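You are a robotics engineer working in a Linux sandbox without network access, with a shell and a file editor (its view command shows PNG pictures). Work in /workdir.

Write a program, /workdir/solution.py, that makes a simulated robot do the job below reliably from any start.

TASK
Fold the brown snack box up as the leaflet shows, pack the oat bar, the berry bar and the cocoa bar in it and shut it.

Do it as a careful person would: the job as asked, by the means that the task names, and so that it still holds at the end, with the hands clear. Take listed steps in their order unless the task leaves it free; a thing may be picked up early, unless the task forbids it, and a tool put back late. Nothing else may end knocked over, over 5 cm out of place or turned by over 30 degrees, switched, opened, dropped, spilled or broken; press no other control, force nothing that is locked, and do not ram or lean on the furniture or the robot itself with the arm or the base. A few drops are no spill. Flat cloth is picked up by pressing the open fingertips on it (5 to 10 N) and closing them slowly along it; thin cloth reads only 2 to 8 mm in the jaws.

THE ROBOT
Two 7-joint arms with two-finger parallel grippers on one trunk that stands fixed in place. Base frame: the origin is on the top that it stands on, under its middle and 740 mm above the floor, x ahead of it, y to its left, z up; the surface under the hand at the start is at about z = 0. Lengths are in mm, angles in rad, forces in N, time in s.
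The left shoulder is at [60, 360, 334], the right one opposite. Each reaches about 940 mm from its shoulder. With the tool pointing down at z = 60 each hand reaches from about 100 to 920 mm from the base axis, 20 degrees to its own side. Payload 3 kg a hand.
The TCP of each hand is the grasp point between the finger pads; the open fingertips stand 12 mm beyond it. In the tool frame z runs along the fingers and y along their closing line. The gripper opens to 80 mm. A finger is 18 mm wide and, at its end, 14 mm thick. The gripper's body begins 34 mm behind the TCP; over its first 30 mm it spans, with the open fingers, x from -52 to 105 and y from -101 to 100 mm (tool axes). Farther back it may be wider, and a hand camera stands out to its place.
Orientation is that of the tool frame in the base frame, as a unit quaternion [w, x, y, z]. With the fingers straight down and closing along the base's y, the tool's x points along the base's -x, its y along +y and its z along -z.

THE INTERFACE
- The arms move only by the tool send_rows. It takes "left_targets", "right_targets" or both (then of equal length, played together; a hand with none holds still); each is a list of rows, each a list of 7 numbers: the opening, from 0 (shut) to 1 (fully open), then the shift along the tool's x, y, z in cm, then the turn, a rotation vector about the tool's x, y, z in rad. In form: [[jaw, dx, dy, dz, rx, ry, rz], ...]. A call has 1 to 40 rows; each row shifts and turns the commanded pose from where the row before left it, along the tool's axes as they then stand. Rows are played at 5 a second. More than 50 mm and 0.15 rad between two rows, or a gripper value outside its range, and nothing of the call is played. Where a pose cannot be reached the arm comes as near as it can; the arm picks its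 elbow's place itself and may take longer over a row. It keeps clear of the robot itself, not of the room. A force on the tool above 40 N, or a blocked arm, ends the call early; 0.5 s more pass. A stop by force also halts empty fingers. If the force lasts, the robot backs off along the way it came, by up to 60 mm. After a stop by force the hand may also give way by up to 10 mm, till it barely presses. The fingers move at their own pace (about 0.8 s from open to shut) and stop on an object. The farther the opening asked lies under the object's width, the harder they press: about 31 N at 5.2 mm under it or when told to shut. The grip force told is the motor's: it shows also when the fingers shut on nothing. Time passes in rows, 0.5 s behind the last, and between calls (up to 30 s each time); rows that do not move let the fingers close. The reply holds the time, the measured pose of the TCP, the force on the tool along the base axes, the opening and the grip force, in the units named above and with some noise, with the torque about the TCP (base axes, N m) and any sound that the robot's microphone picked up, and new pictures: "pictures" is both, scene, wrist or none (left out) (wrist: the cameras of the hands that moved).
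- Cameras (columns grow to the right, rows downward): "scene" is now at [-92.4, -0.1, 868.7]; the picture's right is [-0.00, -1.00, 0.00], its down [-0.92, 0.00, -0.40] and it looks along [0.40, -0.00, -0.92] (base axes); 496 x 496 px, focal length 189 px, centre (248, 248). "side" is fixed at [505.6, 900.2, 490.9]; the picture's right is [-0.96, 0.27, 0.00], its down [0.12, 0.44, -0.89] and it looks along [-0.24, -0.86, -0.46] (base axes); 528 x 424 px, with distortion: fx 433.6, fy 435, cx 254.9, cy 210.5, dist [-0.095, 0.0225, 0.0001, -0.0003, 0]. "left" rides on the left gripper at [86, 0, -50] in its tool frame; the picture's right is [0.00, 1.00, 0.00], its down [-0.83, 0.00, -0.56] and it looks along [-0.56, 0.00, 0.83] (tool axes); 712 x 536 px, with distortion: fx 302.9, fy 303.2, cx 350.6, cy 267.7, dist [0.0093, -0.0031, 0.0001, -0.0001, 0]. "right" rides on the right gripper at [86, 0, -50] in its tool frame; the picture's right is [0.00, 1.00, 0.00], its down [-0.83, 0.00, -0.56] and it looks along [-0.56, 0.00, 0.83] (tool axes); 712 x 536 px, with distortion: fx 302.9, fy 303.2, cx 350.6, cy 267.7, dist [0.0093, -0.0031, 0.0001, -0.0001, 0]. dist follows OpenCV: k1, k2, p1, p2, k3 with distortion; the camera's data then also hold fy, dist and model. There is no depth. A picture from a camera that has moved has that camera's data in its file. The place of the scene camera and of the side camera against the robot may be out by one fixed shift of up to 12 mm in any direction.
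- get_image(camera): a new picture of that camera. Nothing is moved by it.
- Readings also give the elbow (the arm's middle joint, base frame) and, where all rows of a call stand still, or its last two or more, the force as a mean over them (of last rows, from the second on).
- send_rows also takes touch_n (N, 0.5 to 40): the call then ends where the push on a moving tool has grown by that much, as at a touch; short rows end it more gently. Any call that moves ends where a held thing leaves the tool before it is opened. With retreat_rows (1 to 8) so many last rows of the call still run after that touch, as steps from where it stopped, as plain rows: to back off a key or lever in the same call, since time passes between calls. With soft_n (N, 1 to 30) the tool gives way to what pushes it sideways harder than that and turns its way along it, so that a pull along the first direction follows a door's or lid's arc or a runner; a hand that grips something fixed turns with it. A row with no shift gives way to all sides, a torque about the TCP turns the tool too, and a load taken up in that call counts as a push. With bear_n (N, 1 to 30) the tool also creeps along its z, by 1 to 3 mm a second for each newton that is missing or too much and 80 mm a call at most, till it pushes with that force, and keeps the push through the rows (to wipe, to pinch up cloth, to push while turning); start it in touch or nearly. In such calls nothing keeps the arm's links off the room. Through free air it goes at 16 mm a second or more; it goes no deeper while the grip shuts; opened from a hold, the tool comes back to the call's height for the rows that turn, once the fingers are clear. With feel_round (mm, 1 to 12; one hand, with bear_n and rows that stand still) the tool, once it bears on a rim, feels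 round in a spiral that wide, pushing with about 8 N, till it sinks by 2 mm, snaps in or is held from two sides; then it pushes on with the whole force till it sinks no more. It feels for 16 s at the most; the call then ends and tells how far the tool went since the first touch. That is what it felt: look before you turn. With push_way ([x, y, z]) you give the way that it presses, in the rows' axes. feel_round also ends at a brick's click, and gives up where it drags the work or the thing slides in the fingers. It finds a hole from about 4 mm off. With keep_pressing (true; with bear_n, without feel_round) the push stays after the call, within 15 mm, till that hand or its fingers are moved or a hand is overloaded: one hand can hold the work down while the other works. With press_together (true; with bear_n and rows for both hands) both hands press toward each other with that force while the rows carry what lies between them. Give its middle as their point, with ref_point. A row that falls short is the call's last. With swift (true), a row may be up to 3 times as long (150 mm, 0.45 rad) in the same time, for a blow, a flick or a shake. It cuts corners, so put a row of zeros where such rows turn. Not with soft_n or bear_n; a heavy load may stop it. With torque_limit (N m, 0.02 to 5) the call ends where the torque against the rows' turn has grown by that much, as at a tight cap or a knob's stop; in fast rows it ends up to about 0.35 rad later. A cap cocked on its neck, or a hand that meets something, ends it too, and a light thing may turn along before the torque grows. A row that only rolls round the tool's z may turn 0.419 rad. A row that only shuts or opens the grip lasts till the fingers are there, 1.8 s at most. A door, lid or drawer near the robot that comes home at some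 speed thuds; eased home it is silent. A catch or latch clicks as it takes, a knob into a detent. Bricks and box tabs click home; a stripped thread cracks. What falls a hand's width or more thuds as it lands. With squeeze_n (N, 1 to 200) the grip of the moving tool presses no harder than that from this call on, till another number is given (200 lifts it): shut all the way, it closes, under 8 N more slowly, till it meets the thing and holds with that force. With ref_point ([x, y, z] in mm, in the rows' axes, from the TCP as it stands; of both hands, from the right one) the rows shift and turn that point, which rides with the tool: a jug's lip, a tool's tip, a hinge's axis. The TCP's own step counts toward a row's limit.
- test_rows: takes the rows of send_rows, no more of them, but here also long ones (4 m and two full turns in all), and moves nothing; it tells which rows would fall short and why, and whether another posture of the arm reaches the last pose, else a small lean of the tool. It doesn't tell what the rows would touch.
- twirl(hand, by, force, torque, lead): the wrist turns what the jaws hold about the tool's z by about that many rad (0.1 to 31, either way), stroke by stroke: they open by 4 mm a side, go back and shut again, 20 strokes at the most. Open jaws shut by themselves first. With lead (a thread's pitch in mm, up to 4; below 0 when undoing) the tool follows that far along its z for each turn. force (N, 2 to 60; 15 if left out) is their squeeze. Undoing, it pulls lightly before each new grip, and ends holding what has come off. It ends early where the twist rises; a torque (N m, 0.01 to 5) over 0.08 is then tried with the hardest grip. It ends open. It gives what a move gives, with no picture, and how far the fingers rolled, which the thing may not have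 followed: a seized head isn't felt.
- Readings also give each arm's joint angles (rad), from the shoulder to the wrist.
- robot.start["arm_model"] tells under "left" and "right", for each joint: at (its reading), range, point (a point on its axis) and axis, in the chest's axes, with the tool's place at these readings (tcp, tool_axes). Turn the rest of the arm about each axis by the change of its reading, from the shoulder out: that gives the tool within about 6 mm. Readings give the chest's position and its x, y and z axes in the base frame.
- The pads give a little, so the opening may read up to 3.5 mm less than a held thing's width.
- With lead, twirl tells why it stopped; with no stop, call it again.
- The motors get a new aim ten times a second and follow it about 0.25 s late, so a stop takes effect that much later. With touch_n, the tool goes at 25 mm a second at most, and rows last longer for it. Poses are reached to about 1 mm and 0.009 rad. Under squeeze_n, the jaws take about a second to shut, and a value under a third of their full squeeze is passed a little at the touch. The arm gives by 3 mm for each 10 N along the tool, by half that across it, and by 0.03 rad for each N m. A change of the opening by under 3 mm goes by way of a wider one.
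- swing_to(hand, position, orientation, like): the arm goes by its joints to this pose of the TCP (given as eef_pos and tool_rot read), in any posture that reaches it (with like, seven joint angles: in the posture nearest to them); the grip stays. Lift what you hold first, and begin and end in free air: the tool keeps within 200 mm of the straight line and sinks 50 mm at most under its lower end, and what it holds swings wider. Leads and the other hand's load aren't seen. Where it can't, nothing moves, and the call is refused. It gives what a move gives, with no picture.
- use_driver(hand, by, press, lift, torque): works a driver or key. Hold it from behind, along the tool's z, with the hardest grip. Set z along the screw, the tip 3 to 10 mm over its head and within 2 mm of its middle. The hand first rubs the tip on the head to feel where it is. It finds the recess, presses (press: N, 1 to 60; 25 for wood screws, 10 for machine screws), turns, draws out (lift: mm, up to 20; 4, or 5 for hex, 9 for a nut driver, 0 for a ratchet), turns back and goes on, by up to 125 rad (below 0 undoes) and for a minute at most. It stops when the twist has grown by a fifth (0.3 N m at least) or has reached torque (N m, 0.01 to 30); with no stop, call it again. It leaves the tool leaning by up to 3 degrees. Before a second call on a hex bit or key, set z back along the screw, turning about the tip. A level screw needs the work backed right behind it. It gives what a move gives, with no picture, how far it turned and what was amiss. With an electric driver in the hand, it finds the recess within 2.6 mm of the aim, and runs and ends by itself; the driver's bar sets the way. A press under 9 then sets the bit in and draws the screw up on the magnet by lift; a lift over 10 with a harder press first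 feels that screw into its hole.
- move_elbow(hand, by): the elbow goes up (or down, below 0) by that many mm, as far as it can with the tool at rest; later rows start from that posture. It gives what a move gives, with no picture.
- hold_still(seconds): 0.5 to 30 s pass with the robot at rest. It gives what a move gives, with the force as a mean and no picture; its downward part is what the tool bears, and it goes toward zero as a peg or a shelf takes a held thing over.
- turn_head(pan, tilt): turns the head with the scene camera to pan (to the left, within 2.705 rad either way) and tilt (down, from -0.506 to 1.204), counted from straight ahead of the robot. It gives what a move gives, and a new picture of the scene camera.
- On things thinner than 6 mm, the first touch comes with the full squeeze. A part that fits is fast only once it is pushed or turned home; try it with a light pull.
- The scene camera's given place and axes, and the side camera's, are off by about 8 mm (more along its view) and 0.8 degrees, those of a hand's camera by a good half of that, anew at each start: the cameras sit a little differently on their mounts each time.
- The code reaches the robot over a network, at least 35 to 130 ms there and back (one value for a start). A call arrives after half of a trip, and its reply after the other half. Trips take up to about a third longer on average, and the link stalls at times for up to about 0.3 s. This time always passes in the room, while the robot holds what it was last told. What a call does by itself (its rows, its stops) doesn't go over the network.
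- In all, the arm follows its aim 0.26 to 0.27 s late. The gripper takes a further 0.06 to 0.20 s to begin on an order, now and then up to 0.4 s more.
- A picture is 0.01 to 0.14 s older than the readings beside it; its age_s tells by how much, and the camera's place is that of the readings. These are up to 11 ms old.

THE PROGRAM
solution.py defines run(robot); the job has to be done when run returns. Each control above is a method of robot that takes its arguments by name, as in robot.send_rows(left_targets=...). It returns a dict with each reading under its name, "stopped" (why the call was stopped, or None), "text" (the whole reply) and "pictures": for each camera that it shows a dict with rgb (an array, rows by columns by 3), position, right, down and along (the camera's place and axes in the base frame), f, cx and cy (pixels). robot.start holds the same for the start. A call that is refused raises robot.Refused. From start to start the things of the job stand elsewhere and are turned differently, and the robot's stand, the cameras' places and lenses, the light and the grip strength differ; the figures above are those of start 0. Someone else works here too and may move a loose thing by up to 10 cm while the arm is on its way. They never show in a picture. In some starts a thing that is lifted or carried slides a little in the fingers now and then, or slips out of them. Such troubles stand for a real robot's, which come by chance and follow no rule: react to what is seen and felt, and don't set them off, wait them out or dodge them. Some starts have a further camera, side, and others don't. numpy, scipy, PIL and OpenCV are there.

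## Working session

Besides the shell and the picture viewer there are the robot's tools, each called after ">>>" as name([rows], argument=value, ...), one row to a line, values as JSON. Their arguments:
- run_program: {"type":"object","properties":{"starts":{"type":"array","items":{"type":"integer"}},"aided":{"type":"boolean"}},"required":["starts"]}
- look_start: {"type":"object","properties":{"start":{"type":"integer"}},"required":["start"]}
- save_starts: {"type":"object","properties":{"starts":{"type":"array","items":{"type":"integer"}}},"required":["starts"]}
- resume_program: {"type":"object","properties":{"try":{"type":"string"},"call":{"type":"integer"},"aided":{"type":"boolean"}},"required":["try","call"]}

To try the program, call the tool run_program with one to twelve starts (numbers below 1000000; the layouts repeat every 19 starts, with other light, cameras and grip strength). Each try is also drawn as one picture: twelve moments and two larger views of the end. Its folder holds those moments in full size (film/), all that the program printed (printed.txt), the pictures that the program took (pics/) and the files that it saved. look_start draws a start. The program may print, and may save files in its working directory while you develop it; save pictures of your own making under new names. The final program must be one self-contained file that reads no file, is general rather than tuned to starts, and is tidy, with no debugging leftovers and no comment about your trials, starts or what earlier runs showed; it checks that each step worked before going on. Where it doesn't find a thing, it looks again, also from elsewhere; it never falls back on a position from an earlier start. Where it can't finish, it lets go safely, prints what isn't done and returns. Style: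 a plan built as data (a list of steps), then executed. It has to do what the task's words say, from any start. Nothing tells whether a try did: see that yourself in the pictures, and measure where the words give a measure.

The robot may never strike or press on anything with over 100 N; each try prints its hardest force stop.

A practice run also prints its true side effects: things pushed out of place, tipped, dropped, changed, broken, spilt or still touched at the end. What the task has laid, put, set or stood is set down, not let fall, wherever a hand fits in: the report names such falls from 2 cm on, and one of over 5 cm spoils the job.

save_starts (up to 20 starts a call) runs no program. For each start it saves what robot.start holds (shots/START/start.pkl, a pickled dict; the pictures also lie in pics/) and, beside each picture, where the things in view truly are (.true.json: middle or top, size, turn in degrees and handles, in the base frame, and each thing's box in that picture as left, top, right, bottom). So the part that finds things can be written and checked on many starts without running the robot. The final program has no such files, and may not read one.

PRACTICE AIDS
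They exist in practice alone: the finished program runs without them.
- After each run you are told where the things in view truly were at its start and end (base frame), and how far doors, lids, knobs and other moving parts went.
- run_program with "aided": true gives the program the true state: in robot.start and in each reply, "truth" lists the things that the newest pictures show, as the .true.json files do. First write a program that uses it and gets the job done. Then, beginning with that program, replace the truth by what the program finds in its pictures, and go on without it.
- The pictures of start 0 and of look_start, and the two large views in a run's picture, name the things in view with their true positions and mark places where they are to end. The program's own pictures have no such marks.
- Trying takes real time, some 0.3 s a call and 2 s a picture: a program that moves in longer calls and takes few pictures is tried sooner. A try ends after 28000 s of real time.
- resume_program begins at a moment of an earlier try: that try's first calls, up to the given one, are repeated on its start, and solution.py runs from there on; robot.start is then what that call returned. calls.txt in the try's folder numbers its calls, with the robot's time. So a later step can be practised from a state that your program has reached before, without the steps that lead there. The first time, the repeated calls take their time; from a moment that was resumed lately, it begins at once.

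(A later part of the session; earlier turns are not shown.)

```bash
cd /workdir; ls; cat core.py
```

```text
arms.py
bot.py
core.py
dbg.py
dev.py
kin.py
lay.py
lib0.py
mk.sh
mont.py
old
ops.py
ov.py
ov2.py
panda.py
pics
runs
s1.py
s2.py
s3.py
s4.py
scan.py
shots
solution.py
start0
stn.py
tips.py
tri.py
import math
from collections import namedtuple

import cv2
import numpy as np
from scipy.spatial.transform import Rotation

X, Y, Z = np.eye(3)
OTHER = {'left': 'right', 'right': 'left'}


class Trouble(Exception):
    """A step cannot be carried out."""


# ---------------------------------------------------------------- geometry

def vec(*parts):
    return np.array(parts, float)


def norm(v):
    return np.linalg.norm(v, axis=-1)


def sin(deg):
    return math.sin(math.radians(deg))


def cos(deg):
    return math.cos(math.radians(deg))


def wrap(deg, period=360):
    return (deg + period / 2) % period - period / 2


def rot(axis, deg):
    x, y, z = axis
    K = np.array([[0, -z, y], [z, 0, -x], [-y, x, 0]])
    return np.eye(3) + sin(deg) * K + (1 - cos(deg)) * K @ K


def rotvec(R):
    return Rotation.from_matrix(R).as_rotvec()


def heading(deg):
    return vec(cos(deg), sin(deg), 0)


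def down(azimuth, lean=0, roll=0):
    """Fingers down, the camera toward azimuth; lean > 0 tips the wrist to the camera's side."""
    return rot(Z, azimuth) @ rot(Y, lean) @ rot(X, roll) @ np.diag([1., -1, -1])


def between(a, b, step, turn=0.14):
    """Evenly spaced poses after a, up to and including b."""
    rv = rotvec(a[1].T @ b[1])
    n = max(1, math.ceil(max(norm(b[0] - a[0]) / step, norm(rv) / turn)))
    return [(a[0] + (b[0] - a[0]) * k / n, a[1] @ Rotation.from_rotvec(rv * k / n).as_matrix())
            for k in range(1, n + 1)]


# ---------------------------------------------------------------- the arms

DH = [(0, 334, 0), (0, 0, -90), (0, 316, 90), (82.5, 0, 90), (-82.5, 384, -90), (0, 0, 90), (88, 0, 90)]
SIGN = {'right': vec(1, 1, 1, -1, 1, -1, 1), 'left': vec(-1, 1, -1, -1, -1, -1, -1)}
ZERO = vec(0, 0, 0, 0, 0, math.pi, 0)
LIMITS = np.array([[-2.862, 2.862], [-1.728, 1.728], [-2.862, 2.862], [0.105, 3.037],
                   [-2.862, 2.862], [-0.576, 3.124], [-3.648, 2.077]])
BASE = {'left': vec(60, 360, 0), 'right': vec(60, -360, 0)}
TOOL = np.array([[-1, 0, 0, 0], [0, -1, 0, 0], [0, 0, 1, 207], [0, 0, 0, 1.]])
HAND, FINGER = 8, 9
# Spheres that cover an arm: link, centre in the link's frame, radius.
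SPHERES = np.array(
    [(0, 0, 0, 20, 75), (0, 0, 0, 80, 65), (0, 0, 0, 140, 58), (0, -70, 30, 25, 55), (0, -70, -30, 25, 55),
     (1, 0, -75, 0, 56), (1, 0, -30, 0, 60), (1, 0, -25, -70, 58), (1, 0, 0, -130, 60),
     (2, 0, 0, 30, 58), (2, 0, 0, 75, 56), (2, 0, -70, 25, 58), (2, 0, -130, 0, 58), (2, 0, -180, 0, 56),
     (3, 0, 0, -100, 58), (3, 25, 15, -55, 56), (3, 82, 58, 0, 54), (3, 82, 25, 0, 55),
     (4, 0, 0, 25, 55), (4, 0, 0, 58, 54), (4, -55, 50, 15, 56), (4, -82, 100, 0, 57),
     (5, 0, 35, 0, 50), (5, 0, 82, 0, 49), (5, 0, 0, -230, 56), (5, 0, 35, -180, 52), (5, 0, 72, -135, 34),
     (5, 0, 85, -95, 32), (5, 0, 88, -55, 38),
     (6, 0, 0, 5, 50), (6, 45, 0, 0, 50), (6, 88, 38, 0, 45), (6, 88, -10, 0, 46),
     (7, 0, 0, 70, 46), (7, 0, 55, 85, 28), (7, 0, -55, 85, 28)]
    + [(HAND, 0, y, z, r) for y in range(-80, 81, 20) for z, r in ((-55, 23), (-85, 28))]
    + [(HAND, -35, 0, -54, 21), (HAND, -35, 0, -70, 21), (HAND, 45, 0, -88, 14), (HAND, 66, 0, -78, 12),
       (HAND, 88, 0, -66, 23)]
    + [(FINGER, 0, s * y, z, r) for s in (1, -1) for y, z, r in ((8, 3, 10), (10, -18, 13))], float)
LINK, RADIUS = SPHERES[:, 0].astype(int), SPHERES[:, 4]
MAST = np.array([(0, 0, 15, 48), (0, 0, 55, 40), (50, 10, 90, 18), (50, -10, 90, 18)]
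                + [(x, 0, 90, 28) for x in (20, -20, -60, -100)]
                + [(-6 - 0.195 * (z - 100), 0, z, 21) for z in range(110, 860, 20)], float)


def frames(hand, Q):
    """Frames of the base, the seven links and the tool for each row of joint angles."""
    angles = SIGN[hand] * Q + ZERO
    c, s = np.cos(angles), np.sin(angles)
    F = np.zeros((len(Q), 9, 4, 4))
    F[:, 0] = np.eye(4)
    F[:, 0, :3, 3] = BASE[hand]
    for j, (a, d, twist) in enumerate(DH):
        ca, sa = round(cos(twist)), round(sin(twist))
        T = np.zeros((len(Q), 4, 4))
        T[:, 0, 0], T[:, 0, 1] = c[:, j], -s[:, j]
        T[:, 1, 0], T[:, 1, 1] = s[:, j] * ca, c[:, j] * ca
        T[:, 2, 0], T[:, 2, 1] = s[:, j] * sa, c[:, j] * sa
        T[:, :, 2:] = [[0, a], [-sa, -sa * d], [ca, ca * d], [0, 1]]
        F[:, j + 1] = F[:, j] @ T
    F[:, 8] = F[:, 7] @ TOOL
    return F


def tool_pose(hand, q):
    T = frames(hand, q[None])[0, 8]
    return T[:3, 3], T[:3, :3]


def solve(hand, P, R, Q, pull=0):
    """Joint angles near Q for the poses P, R, and which of them were reached."""
    rest, Q = Q, Q.copy()
    todo = np.arange(len(Q))
    for k in range(pull + 14):
        F = frames(hand, Q[todo])
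        miss = np.c_[(P[todo] - F[:, 8, :3, 3]) / 300, rotvec(R[todo] @ F[:, 8, :3, :3].transpose(0, 2, 1))]
        if k >= pull:
            off = np.abs(miss).max(1) > 1e-3
            todo, F, miss = todo[off], F[off], miss[off]
            if not len(todo):
                break
        axes = F[:, 1:8, :3, 2] * SIGN[hand][:, None]
        Jt = np.concatenate([np.cross(axes, (F[:, 8:, :3, 3] - F[:, 1:8, :3, 3]) / 300), axes], 2)
        J = Jt.transpose(0, 2, 1)
        drift = (0.7 * (k < pull) * (rest[todo] - Q[todo]))[..., None]
        step = (drift + Jt @ np.linalg.solve(J @ Jt + 1e-5 * np.eye(6), miss[..., None] - J @ drift))[..., 0]
        Q[todo] += step * np.minimum(1, 0.5 / (np.abs(step).max(1, keepdims=True) + 1e-9))
    reached = np.ones(len(Q), bool)
    reached[todo] = False
    return Q, reached


def usual_posture(hand, P, R, swivel):
    wrist, sign = P - R[:, :, 2] * 207 - BASE[hand], SIGN[hand][0]
    bearing = np.arctan2(wrist[:, 1], wrist[:, 0])
    roll = math.pi - sign * (np.arctan2(-R[:, 0, 1], R[:, 1, 1]) + math.pi - bearing)
    one = np.ones(len(P))
    return np.c_[sign * bearing - 1.2 * swivel, 0.1 - 0.3 * np.abs(swivel) * one, 1.2 * swivel * one, 2.5 * one,
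                 0.6 * swivel * one, 0.6 * one, (roll + 3.927) % (2 * math.pi) - 3.927]


def joint_room(Q):
    return np.minimum(Q - LIMITS[:, 0], LIMITS[:, 1] - Q).min(-1)


def spheres(hand, Q, jaw):
    centres = SPHERES[:, 1:4].copy()
    if hand == 'left':
        centres[np.isin(LINK, (1, 3, 5)), 1] *= -1
        centres[np.isin(LINK, (2, 4, 6)), 2] *= -1
    centres[LINK == FINGER, 1] += np.sign(centres[LINK == FINGER, 1]) * 40 * jaw
    F = frames(hand, Q)[:, np.minimum(LINK, HAND)]
    return (F[..., :3, :3] @ centres[..., None])[..., 0] + F[..., :3, 3]


def distances(A, B):
    squares = (A * A).sum(-1)[..., None] + (B * B).sum(-1)[..., None, :] - 2 * A @ np.swapaxes(B, -1, -2)
    return np.sqrt(np.maximum(squares, 0))


def arms_apart(A, B):
    """Gap between two arms' spheres; hands are known better than links and may come closer."""
    sure = 15 * np.outer(LINK >= HAND, LINK >= HAND)
    return (distances(A, B) - (RADIUS[:, None] + RADIUS - sure)).min((-1, -2))


# ---------------------------------------------------------------- the box

def both_sides(name, parent, hinge, outward, outline):
    return {name + tag: (parent.replace('*', tag), (s * hinge[0], hinge[1]), (s * outward[0], outward[1]),
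                         [(s * u, v) for u, v in outline][::s]) for tag, s in (('+', 1), ('-', -1))}


def symmetric(half):
    return half + [(-u, v) for u, v in half[::-1]]


# Panels of the flat blank in the box's frame (u across, v toward the front wall):
# parent, a point on the crease, direction away from the parent, outline.
PANELS = {
    'floor': (None, (0, 0), (0, 0), symmetric([(86.3, -91.5), (86.3, 91.5)])),
    **both_sides('side', 'floor', (86.3, 0), (1, 0), [(86.3, -89), (135.3, -89), (135.3, 89), (86.3, 89)]),
    **both_sides('front ear', 'side*', (112, 88), (0, 1),
                 [(90.5, 89), (133, 89), (133, 129.5), (123, 149.5), (90.5, 149.5)]),
    **both_sides('back ear', 'side*', (112, -88), (0, -1),
                 [(91.5, -89), (91.5, -143.5), (123, -143.5), (133, -123.5), (133, -89)]),
    'front': ('floor', (0, 91.5), (0, 1), symmetric([(88.5, 91.5), (88.5, 138.5)])),
    'top': ('front', (0, 138.5), (0, 1), symmetric([(86, 138.5), (86, 145.6)])),
    'inner': ('top', (0, 145.6), (0, 1), symmetric([(84.5, 145.6), (82, 192.5)])),
    'back': ('floor', (0, -91.5), (0, -1), symmetric([(88.5, -139), (88.5, -91.5)])),
    'lid': ('back', (0, -139), (0, -1), symmetric([(84, -312), (84, -139)])),
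    'flap': ('lid', (0, -312), (0, -1), symmetric([(67, -353), (78, -312)])),
    **both_sides('wing', 'lid', (82, -225), (1, 0),
                 [(84, -306), (123, -291), (123, -187), (106, -159), (92, -147), (84, -145)])}
CARD = 3.0


class Box:
    """Where the box lies and how far each crease is folded (degrees)."""

    def __init__(self, xy=(0, 0), yaw=0, angles=None):
        self.xy, self.yaw = vec(*xy[:2]), yaw
        self.angles = {**{name: 0.0 for name in PANELS if name != 'floor'}, **(angles or {})}

    def moved(self, xy, yaw):
        return Box(xy, yaw, self.angles)

    def folded(self, angles):
        return Box(self.xy, self.yaw, {**self.angles, **angles})

    @property
    def R(self):
        return rot(Z, self.yaw)

    def at(self, *p):
        return np.r_[self.xy, 0] + self.R @ vec(*p)

    def local(self, p):
        return (p - np.r_[self.xy, 0]) @ self.R

    def pose(self, p, R):
        return self.at(*p), self.R @ R

    def placements(self):
        """For each panel the turn and shift that take its flat outline to where it is."""
        placed = {'floor': (self.R, np.r_[self.xy, 0])}
        for name, (parent, hinge, outward, _) in PANELS.items():
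            if parent:
                R0, t0 = placed[parent]
                R, pivot = rot((outward[1], -outward[0], 0), self.angles[name]), vec(*hinge, CARD / 2)
                placed[name] = (R0 @ R, t0 + R0 @ (pivot - R @ pivot))
        return placed

    def outline(self):
        return np.vstack([np.c_[PANELS[name][3], np.zeros(len(PANELS[name][3]))] @ R.T + t
                          for name, (R, t) in self.placements().items()])

    def blocks(self):
        blocks = []
        for name, (R, t) in self.placements().items():
            outline = np.array(PANELS[name][3])
            low, high = outline.min(0), outline.max(0)
            blocks.append((R, t + R @ vec(*(low + high) / 2, CARD / 2), vec(*(high - low) / 2, CARD / 2)))
        return blocks


# ---------------------------------------------------------------- planning

def block_gap(P, radii, blocks):
    gap = np.full(P.shape[:-2], 999.0)
    for R, centre, half in blocks:
        d = np.abs((P - centre) @ R) - half
        gap = np.minimum(gap, (norm(np.maximum(d, 0)) + np.minimum(d.max(-1), 0) - radii).min(-1))
    return gap


def easel_gap(P, radii, xy, yaw):
    L = (P - np.r_[xy, 0]) @ rot(Z, yaw)
    faces = np.maximum(-0.879 * (L[..., 0] + 96.5) + 0.477 * L[..., 2], 0.986 * (L[..., 0] - 96.5) + 0.166 * L[..., 2])
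    section, end = np.maximum(faces, L[..., 2] - 265), np.abs(L[..., 1]) - 210
    outside = np.hypot(np.maximum(section, 0), np.maximum(end, 0))
    return (outside + np.minimum(np.maximum(section, end), 0) - radii).min(-1)


# One hand's way through some poses, as wished and as the arm would take it.
Way = namedtuple('Way', 'hand jaw poses cost detail', defaults=(0, None))
Track = namedtuple('Track', 'way Q spheres room cost')


class Room:
    """What the arms have to keep clear of."""

    def __init__(self):
        self.box, self.easel, self.things = Box(), None, {}
        self.wall, self.ahead = -555, 610

    def gaps(self, hand, Q, jaw, fingers=True):
        P = spheres(hand, Q, jaw)
        moving, outer = LINK >= 2, (LINK >= 5) & (fingers | (LINK < FINGER))
        M, O = P[:, moving], P[:, outer]
        gaps = {
            'joints': joint_room(Q) * 200,
            'mast': (distances(M, MAST[:, :3]) - RADIUS[moving, None] - MAST[:, 3]).min((1, 2)),
            'itself': (distances(O, P[:, LINK <= 1]) - RADIUS[outer, None] - RADIUS[LINK <= 1]).min((1, 2)),
            'wall': (M[..., 1] - RADIUS[moving]).min(1) - self.wall,
            'ahead': (np.maximum(self.ahead - O[..., 0] + 0.3 * O[..., 2], O[..., 2] - 280) - RADIUS[outer]).min(1),
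            'table': (O[..., 2] - RADIUS[outer]).min(1) + 10,
            'box': block_gap(O, RADIUS[outer], self.box.blocks()) + 10,
            'things': block_gap(O, RADIUS[outer], self.things.values()) + 10}
        if self.easel:
            gaps['easel'] = easel_gap(M, RADIUS[moving], *self.easel)
        return P, gaps

    def tracks(self, ways, ignore=(), swivels=(0, 0.35, -0.35, 0.7, -0.7)):
        """All postures that take the ways, best first."""
        found = []
        for hand, jaw, count in sorted({(w.hand, w.jaw, len(w.poses)) for w in ways}):
            group = [w for w in ways if (w.hand, w.jaw, len(w.poses)) == (hand, jaw, count)]
            index, swivel = np.repeat(np.arange(len(group)), len(swivels)), np.tile(swivels, len(group))
            P, R = (np.array([[pose[i] for pose in w.poses] for w in group]) for i in (0, 1))
            Q = usual_posture(hand, P[index, 0], R[index, 0], swivel)
            room, history = np.full(len(Q), 999.0), []
            for k in range(count):
                if not len(Q):
                    break
                Q, reached = solve(hand, P[index, k], R[index, k], Q, pull=0 if k else 8)
                S, gaps = self.gaps(hand, Q, jaw, fingers=False)
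                room = np.min([room] + [g for name, g in gaps.items() if name not in ignore], 0)
                keep = reached & (room > 0)
                history = [(q[keep], s[keep]) for q, s in history + [(Q, S)]]
                Q, room, index, swivel = Q[keep], room[keep], index[keep], swivel[keep]
            found += [Track(group[index[i]], np.array([q[i] for q, _ in history]), np.array([s[i] for _, s in history]),
                            room[i], group[index[i]].cost + 4 * abs(swivel[i])) for i in range(len(Q))]
        return sorted(found, key=lambda t: -merit(t.room, t.cost))


AMPLE = 35


def merit(room, cost):
    return np.minimum(room, AMPLE) - cost


def best_pair(workers, holders, extra=lambda worker, holder: 0):
    """The tracks for two hands that leave the most room, and that room."""
    best = (-999, None, None, -999)
    for worker in workers:
        side, y = np.sign(BASE[worker.way.hand][1]), worker.way.poses[0][0][1]
        mates = [(t, worker.cost + t.cost + extra(worker.way, t.way) + max(0, side * (t.way.poses[0][0][1] - y) - 60) / 4)
                 for t in holders if t.way.hand != worker.way.hand]
        mates = [(t, cost) for t, cost in mates if merit(min(worker.room, t.room), cost) > best[0]]
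        if not mates:
            continue
        cost, room = vec(*(c for _, c in mates)), vec(*(min(t.room, worker.room) for t, _ in mates))
        alive = np.arange(len(mates))
        for k, held in [(k, -1) for k in range(len(worker.spheres))[::-1]] + [(0, 0)]:
            if len(alive):
                others = np.array([mates[i][0].spheres[held] for i in alive])
                room[alive] = np.minimum(room[alive], arms_apart(worker.spheres[k], others))
                alive = alive[merit(room[alive], cost[alive]) > best[0]]
        if len(alive):
            i = alive[np.argmax(merit(room[alive], cost[alive]))]
            best = (merit(room[i], cost[i]), worker, mates[i][0], room[i])
    return best[1:]
```

```bash
cd /workdir; cat arms.py dbg.py mk.sh
```

```text
# ---------------------------------------------------------------- moving

TIP = 12.2          # the fingertips stand this far beyond the TCP
LEAST_ROOM = 6


def parked(hand):
    p, R = vec(330, 1.05 * BASE[hand][1], 360)[None], down(180)[None]
    return solve(hand, p, R, usual_posture(hand, p, R, 0), pull=8)[0][0]


class Arms:
    """Moves the two arms and keeps track of what they were last told."""

    def __init__(self, robot, room):
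        self.robot, self.room, self.reply = robot, room, robot.start
        self.jaw = {hand: round(min(1.0, self.width(hand) / 80), 1) for hand in OTHER}
        self.aim = {hand: self.pose(hand) for hand in OTHER}
        self.engaged = set()
        self.random = np.random.default_rng(0)

    def pose(self, hand):
        w, x, y, z = self.reply[hand + '_tool_rot']
        return vec(*self.reply[hand + '_eef_pos']), Rotation.from_quat([x, y, z, w]).as_matrix()

    def joints(self, hand):
        return vec(*self.reply[hand + '_joint angles'])

    def force(self, hand):
        return vec(*self.reply[hand + '_contact_force'])

    def width(self, hand):
        return self.reply[hand + '_width']

    def body(self, hand):
        return spheres(hand, self.joints(hand)[None], self.jaw[hand])[0]

    def rows(self, hand, poses, step):
        """Rows from the last aim through the poses; a pose's third item is a new opening."""
        last, rows = self.aim[hand], []
        for pose in poses:
            part = between(last, pose, step)
            jaws = np.linspace(self.jaw[hand], pose[2] if len(pose) > 2 else self.jaw[hand], len(part) + 1)[1:]
            for jaw, (p, R) in zip(jaws, part):
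                rows.append([float(x) for x in (jaw, *((p - last[0]) @ last[1] / 10), *rotvec(last[1].T @ R))])
                last = (p, R)
            self.jaw[hand] = float(jaws[-1])
        return rows

    def move(self, hand, *poses, step=40, still=0, push=None, may_stop=False, **options):
        """Takes the tool through the poses; tells whether it got to the end."""
        rows = self.rows(hand, poses, step)
        rows += [[self.jaw[hand], 0, 0, 0, 0, 0, 0]] * still
        if push is not None:
            options['push_way'] = [float(x) for x in push @ self.aim[hand][1]]
        stopped = None
        while rows and not stopped:
            self.reply = self.robot.send_rows(**{hand + '_targets': rows[:40]}, pictures='none', **options)
            stopped = self.reply['stopped'] or ('out of reach' in self.reply['text'] and 'out of reach')
            rows = rows[40:]
        wanted = poses[-1][:2] if poses else self.aim[hand]
        (p, R), force = self.pose(hand), self.force(hand)
        loaded = norm(force) > 2
        if loaded:
            p = p - R @ (vec(0.15, 0.15, 0.3) * (force @ R))
        if stopped:
            self.aim[hand] = (p, R if norm(rotvec(R.T @ wanted[1])) > 0.02 else wanted[1])
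        elif 'bear_n' in options or (norm(force) < 12 and np.abs(p - wanted[0]).max() > 1.6):
            self.aim[hand] = (p, wanted[1])
        else:
            self.aim[hand] = wanted
        if stopped and not may_stop:
            raise Trouble(f'the {hand} hand was stopped: {stopped}')
        return not stopped

    def shift(self, hand, by, **options):
        p, R = self.aim[hand]
        return self.move(hand, (p + by, R), **options)

    def grip(self, hand, jaw, **options):
        if jaw != self.jaw[hand] or options:
            self.jaw[hand] = jaw
            self.move(hand, still=1, **options)

    def wait(self, seconds):
        self.reply = self.robot.hold_still(seconds=seconds)

    def rise(self, hand, height=85):
        self.engaged.discard(hand)
        if self.aim[hand][0][2] < height - 2:
            self.shift(hand, Z * (height - self.aim[hand][0][2]))

    def routes(self, hand, goal, search):
        """Lists of postures that lead to the goal by free straight joint moves, simple ones first."""
        start, other = self.joints(hand), self.body(OTHER[hand])

        def gaps(Q):
            S, found = self.room.gaps(hand, Q, self.jaw[hand])
            return np.array([found.pop('joints') + 20, arms_apart(S, other), *found.values()])

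        need = np.minimum(gaps(np.array([start, goal])).min(1, keepdims=True) - 3, 28)

        def free(a, b):
            Q = np.linspace(a, b, int(np.abs(b - a).max() / 0.04) + 2)
            return (gaps(Q[len(Q) // 8::len(Q) // 4 + 1]) >= need).all() and (gaps(Q) >= need).all()

        def escapes(q):
            (p, R), side = tool_pose(hand, q), np.sign(BASE[hand][1])
            steps = np.array([(0, 0, 60), (0, 0, 130), (0, 0, 220), (60, 0, 130), (0, 100 * side, 60),
                              (60, 120 * side, 150), (80, 0, 260), (0, -50 * side, 100)])
            Q, reached = solve(hand, p + steps, np.tile(R, (len(steps), 1, 1)), np.tile(q, (len(steps), 1)))
            Q = [*Q[reached]] + [q + vec(0, -a, 0, -b, 0, a + b, 0) for a, b in ((0.3, 0), (0.35, 0.25), (0.6, 0.4))]
            return [[q]] + [[q, higher] for higher in Q if free(q, higher)]

        if free(start, goal):
            yield [goal]
        trees = escapes(start), escapes(goal)
        joined = [a + b[::-1] for a in trees[0] for b in trees[1]][1:]
        for path in sorted(joined, key=lambda path: norm(np.diff(path, axis=0)).sum() + 0.3 * len(path)):
            if all(free(a, b) for a, b in zip(path, path[1:])):
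                yield path[1:]
        for k in range(2000 if search else 0):
            mine, yours = trees[k % 2], trees[1 - k % 2]
            path = mine[self.random.integers(len(mine))]
            path = path + [path[-1] + self.random.normal(0, 0.25, 7)]
            if free(*path[-2:]):
                mine.append(path)
                mate = min(yours, key=lambda p: norm(p[-1] - path[-1]))
                if free(path[-1], mate[-1]):
                    a, b = (mate, path) if k % 2 else (path, mate)
                    yield a[1:] + b[::-1]

    def try_swing(self, hand, goal, search=False):
        if np.abs(self.joints(hand) - goal).max() < 0.02:
            return True
        routes = self.routes(hand, goal, search)
        for _ in range(8):
            route = next(routes, None)
            if route is None:
                break
            for k, q in enumerate(route):
                p, R = tool_pose(hand, q)
                x, y, z, w = Rotation.from_matrix(R).as_quat().tolist()
                try:
                    self.reply = self.robot.swing_to(hand=hand, position=p.tolist(), orientation=[w, x, y, z],
                                                     like=q.tolist())
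                except self.robot.Refused:
                    print('   refused',hand,k,len(route))
                    if k:
                        routes = self.routes(hand, goal, search)
                    break
                self.aim[hand] = self.pose(hand)
                if self.reply['stopped']:
                    raise Trouble(f'the {hand} arm was stopped: {self.reply["stopped"]}')
            else:
                return True
        return False

    def swing(self, hand, goal):
        other = OTHER[hand]
        if self.try_swing(hand, goal):
            return
        if other not in self.engaged:
            self.rise(other)
            self.try_swing(other, parked(other))
        if not self.try_swing(hand, goal, search=True):
            raise Trouble(f'no free way for the {hand} arm')

    def park(self, hand):
        self.rise(hand)
        self.swing(hand, parked(hand))

    def begin(self, track):
        """Brings a hand to the start of its track, with the other arm out of the way."""
        hand, other = track.way.hand, OTHER[track.way.hand]
        self.rise(hand)
        if other not in self.engaged and arms_apart(track.spheres, self.body(other)).min() < 40:
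            self.park(other)
        self.grip(hand, track.way.jaw)
        self.swing(hand, track.Q[0])
        return hand

    def choose(self, ways, ignore=()):
        """The best track for one of the ways, clear of a hand that is at work."""
        best = (-999, None)
        for track in self.room.tracks([w for w in ways if w.hand not in self.engaged], ignore):
            other, room = OTHER[track.way.hand], track.room
            if other in self.engaged:
                room = min(room, arms_apart(track.spheres, self.body(other)).min())
            if room >= LEAST_ROOM and merit(room, track.cost) > best[0]:
                best = (merit(room, track.cost), track)
        if best[1] is None:
            raise Trouble('no room for a hand')
        return best[1]

import time,atexit
SPENT={}; T0=time.time()
atexit.register(lambda: print('real',round(time.time()-T0),SPENT))

np.set_printoptions(suppress=True,precision=1,linewidth=200)
NAMES={'left side':'side+','right side':'side-','left front ear':'front ear+','right front ear':'front ear-','left back ear':'back ear+','right back ear':'back ear-','front wall':'front','wall top':'top','inner wall':'inner','back wall':'back','lid':'lid','lid flap':'flap','left lid wing':'wing+','right lid wing':'wing-'}
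class Loud:
    def __init__(s,r): s.r=r; s.start=r.start; s.Refused=r.Refused
    def __getattr__(s,n):
        def f(**k):
            t=time.time(); r=getattr(s.r,n)(**k); T=SPENT.setdefault(n,[0,0]); T[0]+=1; T[1]=round(T[1]+time.time()-t,1)
            if n!='get_image':
              for l in r['text'].split('\n'):
                if not l.startswith(('left_','right_','left joints','right joints','clock','chest','head','stops so far','hardest')) and 'changed by as much' not in l: print('   >',l[:120])
            if n=='swing_to' and np.abs(np.array(r[k['hand']+'_joint angles'])-k['like']).max()>0.08: print('   swing off',(np.array(r[k['hand']+'_joint angles'])-k['like']).round(2).tolist())
            return r
        return f
class Truth:
    def __init__(s,arms):
        s.arms=arms; s.room=arms.room; s.things={}; s.tilt=0; s.told={}; s.note(arms.robot.start)
    def note(s,r):
        piv=[]; box=s.room.box=s.room.box.folded({})
        for t in r.get('truth') or []:
            n=t['name'].replace('brown snack box','').strip(); s.things[n]=t
            if n=='leaflet': s.room.easel=(np.array(t['centre'][:2]),t['yaw']+90)
            if n=='': box.xy=np.array(t['centre'][:2]); box.yaw=(t['yaw']+360)%360-180; s.tilt=t['tilt']; piv.append((vec(0,0,0),t['centre']))
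            if n in NAMES: box.angles[NAMES[n]]=t['now']
            if n.endswith(' bar') or (n=='battery pack' and t['centre'][0]<600): s.room.things[n]=(rot(Z,t['yaw']),vec(*t['centre']),vec(*t['size'])/2)
        if piv and s.tilt<1:
            T=Box(angles=box.angles).placements()
            for t in r['truth']:
                n=NAMES.get(t['name'].replace('brown snack box','').strip())
                if n in ('side+','side-','front','back','lid','flap','top','inner') and (n in ('side+','side-','front','back') or abs(t['pivot'][2])<3):
                    R,o=T[n]; piv.append((o+R@vec(*PANELS[n][1],1.5),t['pivot']))
            if len(piv)>3:
                a=np.array([p[0][:2] for p in piv]); b=np.array([p[1][:2] for p in piv]); za=(a-a.mean(0))@[1,1j]; zb=(b-b.mean(0))@[1,1j]
                yaw=np.degrees(np.angle((zb*za.conj()).sum()))
                if abs(yaw-box.yaw)<0.7: box.yaw=yaw; box.xy=b.mean(0)-rot(Z,yaw)[:2,:2]@a.mean(0)
    def look(s,*cams):
        seen=[]
        for cam in cams or ('scene',):
            r=s.arms.robot.get_image(camera=cam); s.note(r); seen+=[NAMES.get(t['name'].replace('brown snack box','').strip()) for t in r['truth']]
        box=s.room.box
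        print('   BOX',box.xy,round(box.yaw,1),f'tilt {s.tilt}' if s.tilt else '',*[f"{n.replace('front ear','fe').replace('back ear','be')}{'' if n in seen else '?'}={a:.0f}" for n,a in box.angles.items() if abs(a-s.told.get(n,0))>1.5])
        s.told.update({n:a for n,a in box.angles.items() if abs(a-s.told.get(n,0))>1.5})
def st(j,tag=''):
    a=j.arms; print(tag,*[f"| {h[0]} {j.box.local(a.pose(h)[0])} F {a.force(h)@j.box.R} w {a.width(h)}" for h in OTHER if h not in a.engaged])
def why(room,t):
    g=room.gaps(t.way.hand,t.Q,t.way.jaw,False)[1]; return t.way.hand,t.way.detail,{k:round(v.min()) for k,v in g.items() if v.min()<25}
cat core.py arms.py dbg.py ops.py > solution.py; cat >> solution.py
```

```bash
cd /workdir; cat ops.py
```

```text
# ---------------------------------------------------------------- the job

Edge = namedtuple('Edge', 'azimuth crease length')
EDGES = {'side+': Edge(0, 86.3, 49), 'side-': Edge(180, 86.3, 49), 'front': Edge(90, 91.5, 101), 'back': Edge(-90, 91.5, 261.5),
         'flap': Edge(-90, 312, 41), 'wing+': Edge(0, 82, 41), 'wing-': Edge(180, 82, 41)}


def holding(box, spots, azimuths, leans=(0, -15, -30)):
    """Ways to press the card down with the open fingertips, both on panels that lie flat."""
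    flat = {name: abs(R[2, 2]) > 0.995 for name, (R, _) in box.placements().items()}

    def on_card(u, v):
        return any(flat[name] and cv2.pointPolygonTest(np.float32(PANELS[name][3]), (u, v), False) >= 0 for name in PANELS)

    ways = []
    for u, v in spots:
        for az in azimuths:
            tips = [vec(u, v, 0) + a * heading(az) + b * heading(az + 90) for a in (-15, 15) for b in (-62, 62)]
            if all(on_card(*tip[:2]) for tip in tips):
                ways += [Way(hand, 1.0, [box.pose(vec(u, v, z) - R[:, 2] * TIP, R) for z in (70, CARD)], abs(lean) / 10, (u, v, az, lean))
                         for lean in leans for R in [down(az, lean)] for hand in OTHER]
    return ways


class Lifter:
    """The flat side of the shut fingers, facing the free edge of a panel."""

    def __init__(self, box, edge, along, flipped):
        self.box, self.edge, self.along, self.flipped = box, edge, along, flipped
        self.R = rot(Z, edge.azimuth) @ rot(Y, -1.5) @ rot(X, 4) @ down(180 * flipped)
        self.face = vec(8.7 if flipped else -8.7, 0, TIP)
        self.inward = -box.R @ heading(edge.azimuth)

    def pose(self, out, z):
        """The face's lower edge that far out from the crease and that high."""
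        p = heading(self.edge.azimuth) * (self.edge.crease + out) + heading(self.edge.azimuth + 90) * self.along + Z * z
        return self.box.pose(p - self.R @ self.face, self.R)

    def place(self, p, R):
        p = self.box.local(p + R @ self.face)
        return p @ heading(self.edge.azimuth) - self.edge.crease, p[2]

    def arc(self, angle, radius):
        return self.pose(radius * cos(angle) + 1.5 * sin(angle), 1.5 + radius * sin(angle) - 1.5 * cos(angle))


class Job:
    def __init__(self, robot):
        self.room = Room()
        self.room.easel = (vec(512, -201), 0)
        self.arms = Arms(Loud(robot), self.room)
        self.eyes = Truth(self.arms)

    @property
    def box(self):
        return self.room.box

    def pair(self, workers, holders, extra=lambda worker, holder: 0, ignore=()):
        worker, holder, room = best_pair(self.room.tracks(workers, ('box',)), self.room.tracks(holders, ignore), extra)
        if worker: print('  pair', round(room), why(self.room, worker), why(self.room, holder))
        if room < LEAST_ROOM:
            raise Trouble('no room for both hands')
        self.arms.begin(worker); self.arms.engaged.add(worker.way.hand)
        self.hold(holder); self.arms.engaged.discard(worker.way.hand)
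        return worker.way.hand, worker.way.detail

    def hold(self, track, force=25):
        hand = self.arms.begin(track)
        p, R = track.way.poses[-1]
        self.arms.move(hand, (p + 4 * Z, R))
        self.arms.move(hand, still=6, bear_n=7, push=-Z)
        self.arms.shift(hand, -3 * Z)
        self.arms.move(hand, still=4, bear_n=force, push=-Z, keep_pressing=True)
        self.arms.engaged.add(hand)

    def lifting(self, name, alongs, end):
        edge = EDGES[name]
        lifters = [Lifter(self.box, edge, along, flipped) for along in alongs for flipped in (0, 1)]
        return [Way(hand, 0.0, [L.pose(edge.length + 6, 70), L.pose(edge.length + 6, 1), L.pose(*end)],
                    abs(L.along - np.mean(alongs)) / 20 + 3 * L.flipped, (L.along, L.flipped)) for L in lifters for hand in OTHER]

    def catch(self, hand, lifter, push):
        """Rubs the panel's edge up off the table; the first pass only loosens the crease."""
        arms, length, flat, loose = self.arms, lifter.edge.length, None, False
        for attempt in range(6):
            arms.move(hand, lifter.pose(length + 6, 12), lifter.pose(length + 4, 5))
            arms.move(hand, still=7, bear_n=3)
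            arms.move(hand, still=8, bear_n=push, push=lifter.inward)
            met, z = lifter.place(*arms.pose(hand)); flat = flat or met
            print(' edge', round(met, 1), round(z, 1), arms.force(hand) @ self.box.R, end='')
            above, rise = (length / 8, np.linspace(0, 0.55 * length, 8)) if loose else (0, np.linspace(0, 12 + length / 4, 7))
            outs = np.sqrt(length ** 2 - (rise + above) ** 2)
            p, R = arms.aim[hand]
            arms.move(hand, *[(p + lifter.inward * (outs[0] - out) + Z * z, R) for out, z in zip(outs[1:], rise[1:])],
                      bear_n=push, push=lifter.inward)
            out, z = lifter.place(*arms.pose(hand))
            print(' up', vec(out, z), arms.force(hand) @ self.box.R)
            held = -arms.force(hand) @ lifter.inward > 2
            if held and loose:
                return flat
            loose = loose or held
            arms.move(hand, lifter.pose(length + 8, z + 4)); self.eyes.look(hand)
        raise Trouble('the edge slips off the finger')

    def side_wall(self, name, top=136):
        s, arms, edge = (1 if name[-1] == '+' else -1), self.arms, EDGES[name]
        spots = [(-s * d, v) for d in (30, 60) for v in (-60, -30, 0, 30, 60)]
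        hand, detail = self.pair(self.lifting(name, (-65, -35, 0, 35, 65), (-30, 30)),
                                   holding(self.box, spots, (0, 25, -25, 180, 155, 205)),
                                   lambda w, h: max(0, abs(w.detail[0] * s - h.detail[1]) - 25) / 3)
        self.eyes.look(hand)
        lifter = Lifter(self.box, edge, *detail)
        self.fold_over(hand, lifter, top)
        arms.rise(OTHER[hand])

    def fold_over(self, hand, lifter, top, push=17):
        arms, L = self.arms, lifter.edge.length
        met = self.catch(hand, lifter, push)
        lifter.edge = lifter.edge._replace(crease=lifter.edge.crease + met + 2 - L)
        path = [lifter.pose(L * cos(a), L * sin(a) - 10) for a in (58, 65, 75)]
        path += [lifter.arc(a, L - 8) for a in [*range(90, top, 12), top]]
        arms.move(hand, *path[:4], step=8)
        arms.move(hand, *path[4:], step=8); st(self, 'over'); self.eyes.look(hand); arms.wait(10)
        arms.move(hand, *path[::-1], step=10)
        arms.move(hand, lifter.pose(L * cos(50) + 5, L - 8), lifter.pose(L * cos(50) + 5, L + 30)); self.eyes.look(hand)

    def drag(self, goal):
        arms = self.arms
        for _ in range(6):
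            by = np.r_[goal - self.box.xy, 0] * 1.08
            if norm(by) < 8:
                return
            ways = [Way(hand, 0.0, [(p + 65 * Z, R), (p, R), (p + by, R)], norm(vec(u, v)) / 15, (u, v, az))
                    for u in (-60, 0, 60) for v in (-60, 0, 60) for az in range(0, 360, 45) for hand in OTHER
                    for p, R in [self.box.pose((u, v, 17), down(az, -10, 8))]]
            track = arms.choose(ways); print('  drag', why(self.room, track))
            hand = arms.begin(track)
            p, R = track.way.poses[1]
            arms.move(hand, (p + 5 * Z, R))
            arms.move(hand, still=10, bear_n=9, push=-Z)
            arms.shift(hand, by, step=4, bear_n=9, push=-Z, may_stop=True)
            arms.rise(hand); self.eyes.look(hand, 'scene')

    def carry(self, goal, walls, z=34):
        arms, box = self.arms, self.box
        count = int(max(abs(goal.yaw - box.yaw) / 4, norm(goal.xy - box.xy) / 12)) + 1
        stops = [Box(box.xy + (goal.xy - box.xy) * k / count, box.yaw + (goal.yaw - box.yaw) * k / count) for k in range(count + 1)]
        for b in stops[1:]: b.xy[0] -= max(0, box.moved(b.xy, b.yaw).outline()[:, 0].max() - 410)
        sparse = [stops[round(k)] for k in np.linspace(0, count, 5)]
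        grips = [(s * 89, v, az) for s in walls for v in (-50, 0, 50) for az in (90, -90)]
        ways = [Way(hand, 0.5, [box.pose((u, v, 85), down(az))] + [b.pose((u, v, z), down(az)) for b in sparse], abs(v) / 20, (u, v, az))
                for u, v, az in grips for hand in OTHER]
        track = arms.choose(ways, ('box',)); print('  carry', why(self.room, track))
        hand = arms.begin(track); u, v, az = track.way.detail
        arms.move(hand, track.way.poses[1])
        arms.grip(hand, 0.0)
        arms.move(hand, *[b.pose((u, v, z), down(az)) for b in stops[1:]])
        arms.grip(hand, 0.5); self.room.box = box.moved(goal.xy, goal.yaw)
        arms.rise(hand); self.eyes.look(hand, 'scene')

    def ear_ways(self, name, top, radius=40):
        su, sv = (1 if name[-1] == '+' else -1), (1 if name.startswith('front') else -1)

        def peg(angle, R, z=16):
            normal = -su * cos(angle) * X - sv * sin(angle) * Y
            reach = np.abs(normal @ R) @ vec(9.5, 16, 0) + 1.5
            p = vec(su * (88 - radius * sin(angle)), sv * (88 + radius * cos(angle)), z + TIP) - normal * reach
            return self.box.pose(p, R)

        ways = [Way(hand, 0.0, [peg(-20, R, 70), peg(-20, R), peg(50, R), peg(top, R)], abs(lean) / 3, (az, lean))
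                for az in range(0, 360, 30) for lean in (0, 12, -12) for R in [down(az, lean)] for hand in OTHER]
        spots = [(u, v) for u in (-50, -20, 0, 20, 50) for v in (-210, -170, -115, -50, 0, 50, 115, 145, 170) if 130 < norm(vec(u - su * 88, v - sv * 88)) < 280]
        return (ways, holding(self.box, spots, range(0, 360, 45), (0, -20)),
                lambda w, h: max(0, norm(vec(h.detail[0] - su * 88, h.detail[1] - sv * 88)) - 180) / 10), peg

    def ear(self, name, top=140, wait=10):
        arms = self.arms
        options, peg = self.ear_ways(name, top)
        hand, detail = self.pair(*options)
        path = [peg(a, down(*detail)) for a in np.linspace(-20, top, 13)]
        arms.move(hand, *path, step=25); st(self, 'over'); self.eyes.look(hand); arms.wait(wait)
        arms.move(hand, *path[:4:-2]); arms.rise(hand); arms.rise(OTHER[hand]); self.eyes.look(hand)

    def fork(self, u, az, out, z, gap):
        """Jaws along v, the inner finger's far side that far outside the front crease."""
        return (*self.box.pose((u, 91.5 + out + 14.3 + gap / 2, z + TIP), down(az)), gap / 80)

    def fork_ways(self):
        return [Way(hand, 0.6, [self.fork(u, az, out, z, 48)[:2] for out, z in ((62, 110), (60, 64), (-46, 50), (-50, 20))], abs(u) / 10, (u, az))
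                for u in (-48, -25, 0, 25, 48) for az in (0, 180) for hand in OTHER]

    def front_wall(self):
        arms = self.arms
        hand, detail = self.pair(self.lifting('front', (-12, 0, 12), (-42, 50)),
                                 holding(self.box, [(u, -58) for u in (-20, 0, 20)], (-90,), (0,)), ignore=('box',))
        self.eyes.look(hand)
        lifter = Lifter(self.box, EDGES['front'], *detail); L = 101
        self.catch(hand, lifter, 12); self.eyes.look(hand)
        arms.move(hand, *[lifter.pose(L * cos(a) - 2, L * sin(a) - 14) for a in (55, 68, 80, 90)], step=10); st(self); self.eyes.look(hand)
        over = [lifter.pose(42 * cos(a), 48.5 + 42 * sin(a)) for a in range(105, 181, 15)]
        arms.move(hand, *over[:4], step=8); st(self); self.eyes.look(hand); arms.wait(2)
        arms.move(hand, *over[2::-1], lifter.pose(30, 95), lifter.pose(40, 115), step=15); self.eyes.look(hand)
        arms.rise(OTHER[hand])

    def roll_over(self):
        arms = self.arms
        hand, (u, az) = self.pair(self.fork_ways(), holding(self.box, [(u, v) for u in (-20, 0, 20) for v in (-118, -170)], (90, -90), (0, -20)),
                                  lambda w, h: abs(h.detail[1] + 118) / 8)
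        self.eyes.look(hand)
        def go(*points, **kw):
            arms.move(hand, *[self.fork(u, az, *p) for p in points], step=8, **kw); st(self); self.eyes.look(hand)
        arms.move(hand, self.fork(u, az, 60, 64, 48))
        go((38, 64, 48), (10, 72, 48), (-23, 73, 48))
        go((-32, 68, 48), (-41, 57, 48), (-46, 50, 48))
        go((-50, 40, 48), (-50, 38, 38))
        go((-50, 22, 38))
        go((-35, 20, 23), (-23, 20, 11))
        arms.move(hand, self.fork(u, az, -17.8, 20, 0), still=3); st(self); self.eyes.look(hand)
        arms.grip(hand, 0.4); self.eyes.look(hand)
        arms.rise(hand); arms.rise(OTHER[hand])
```

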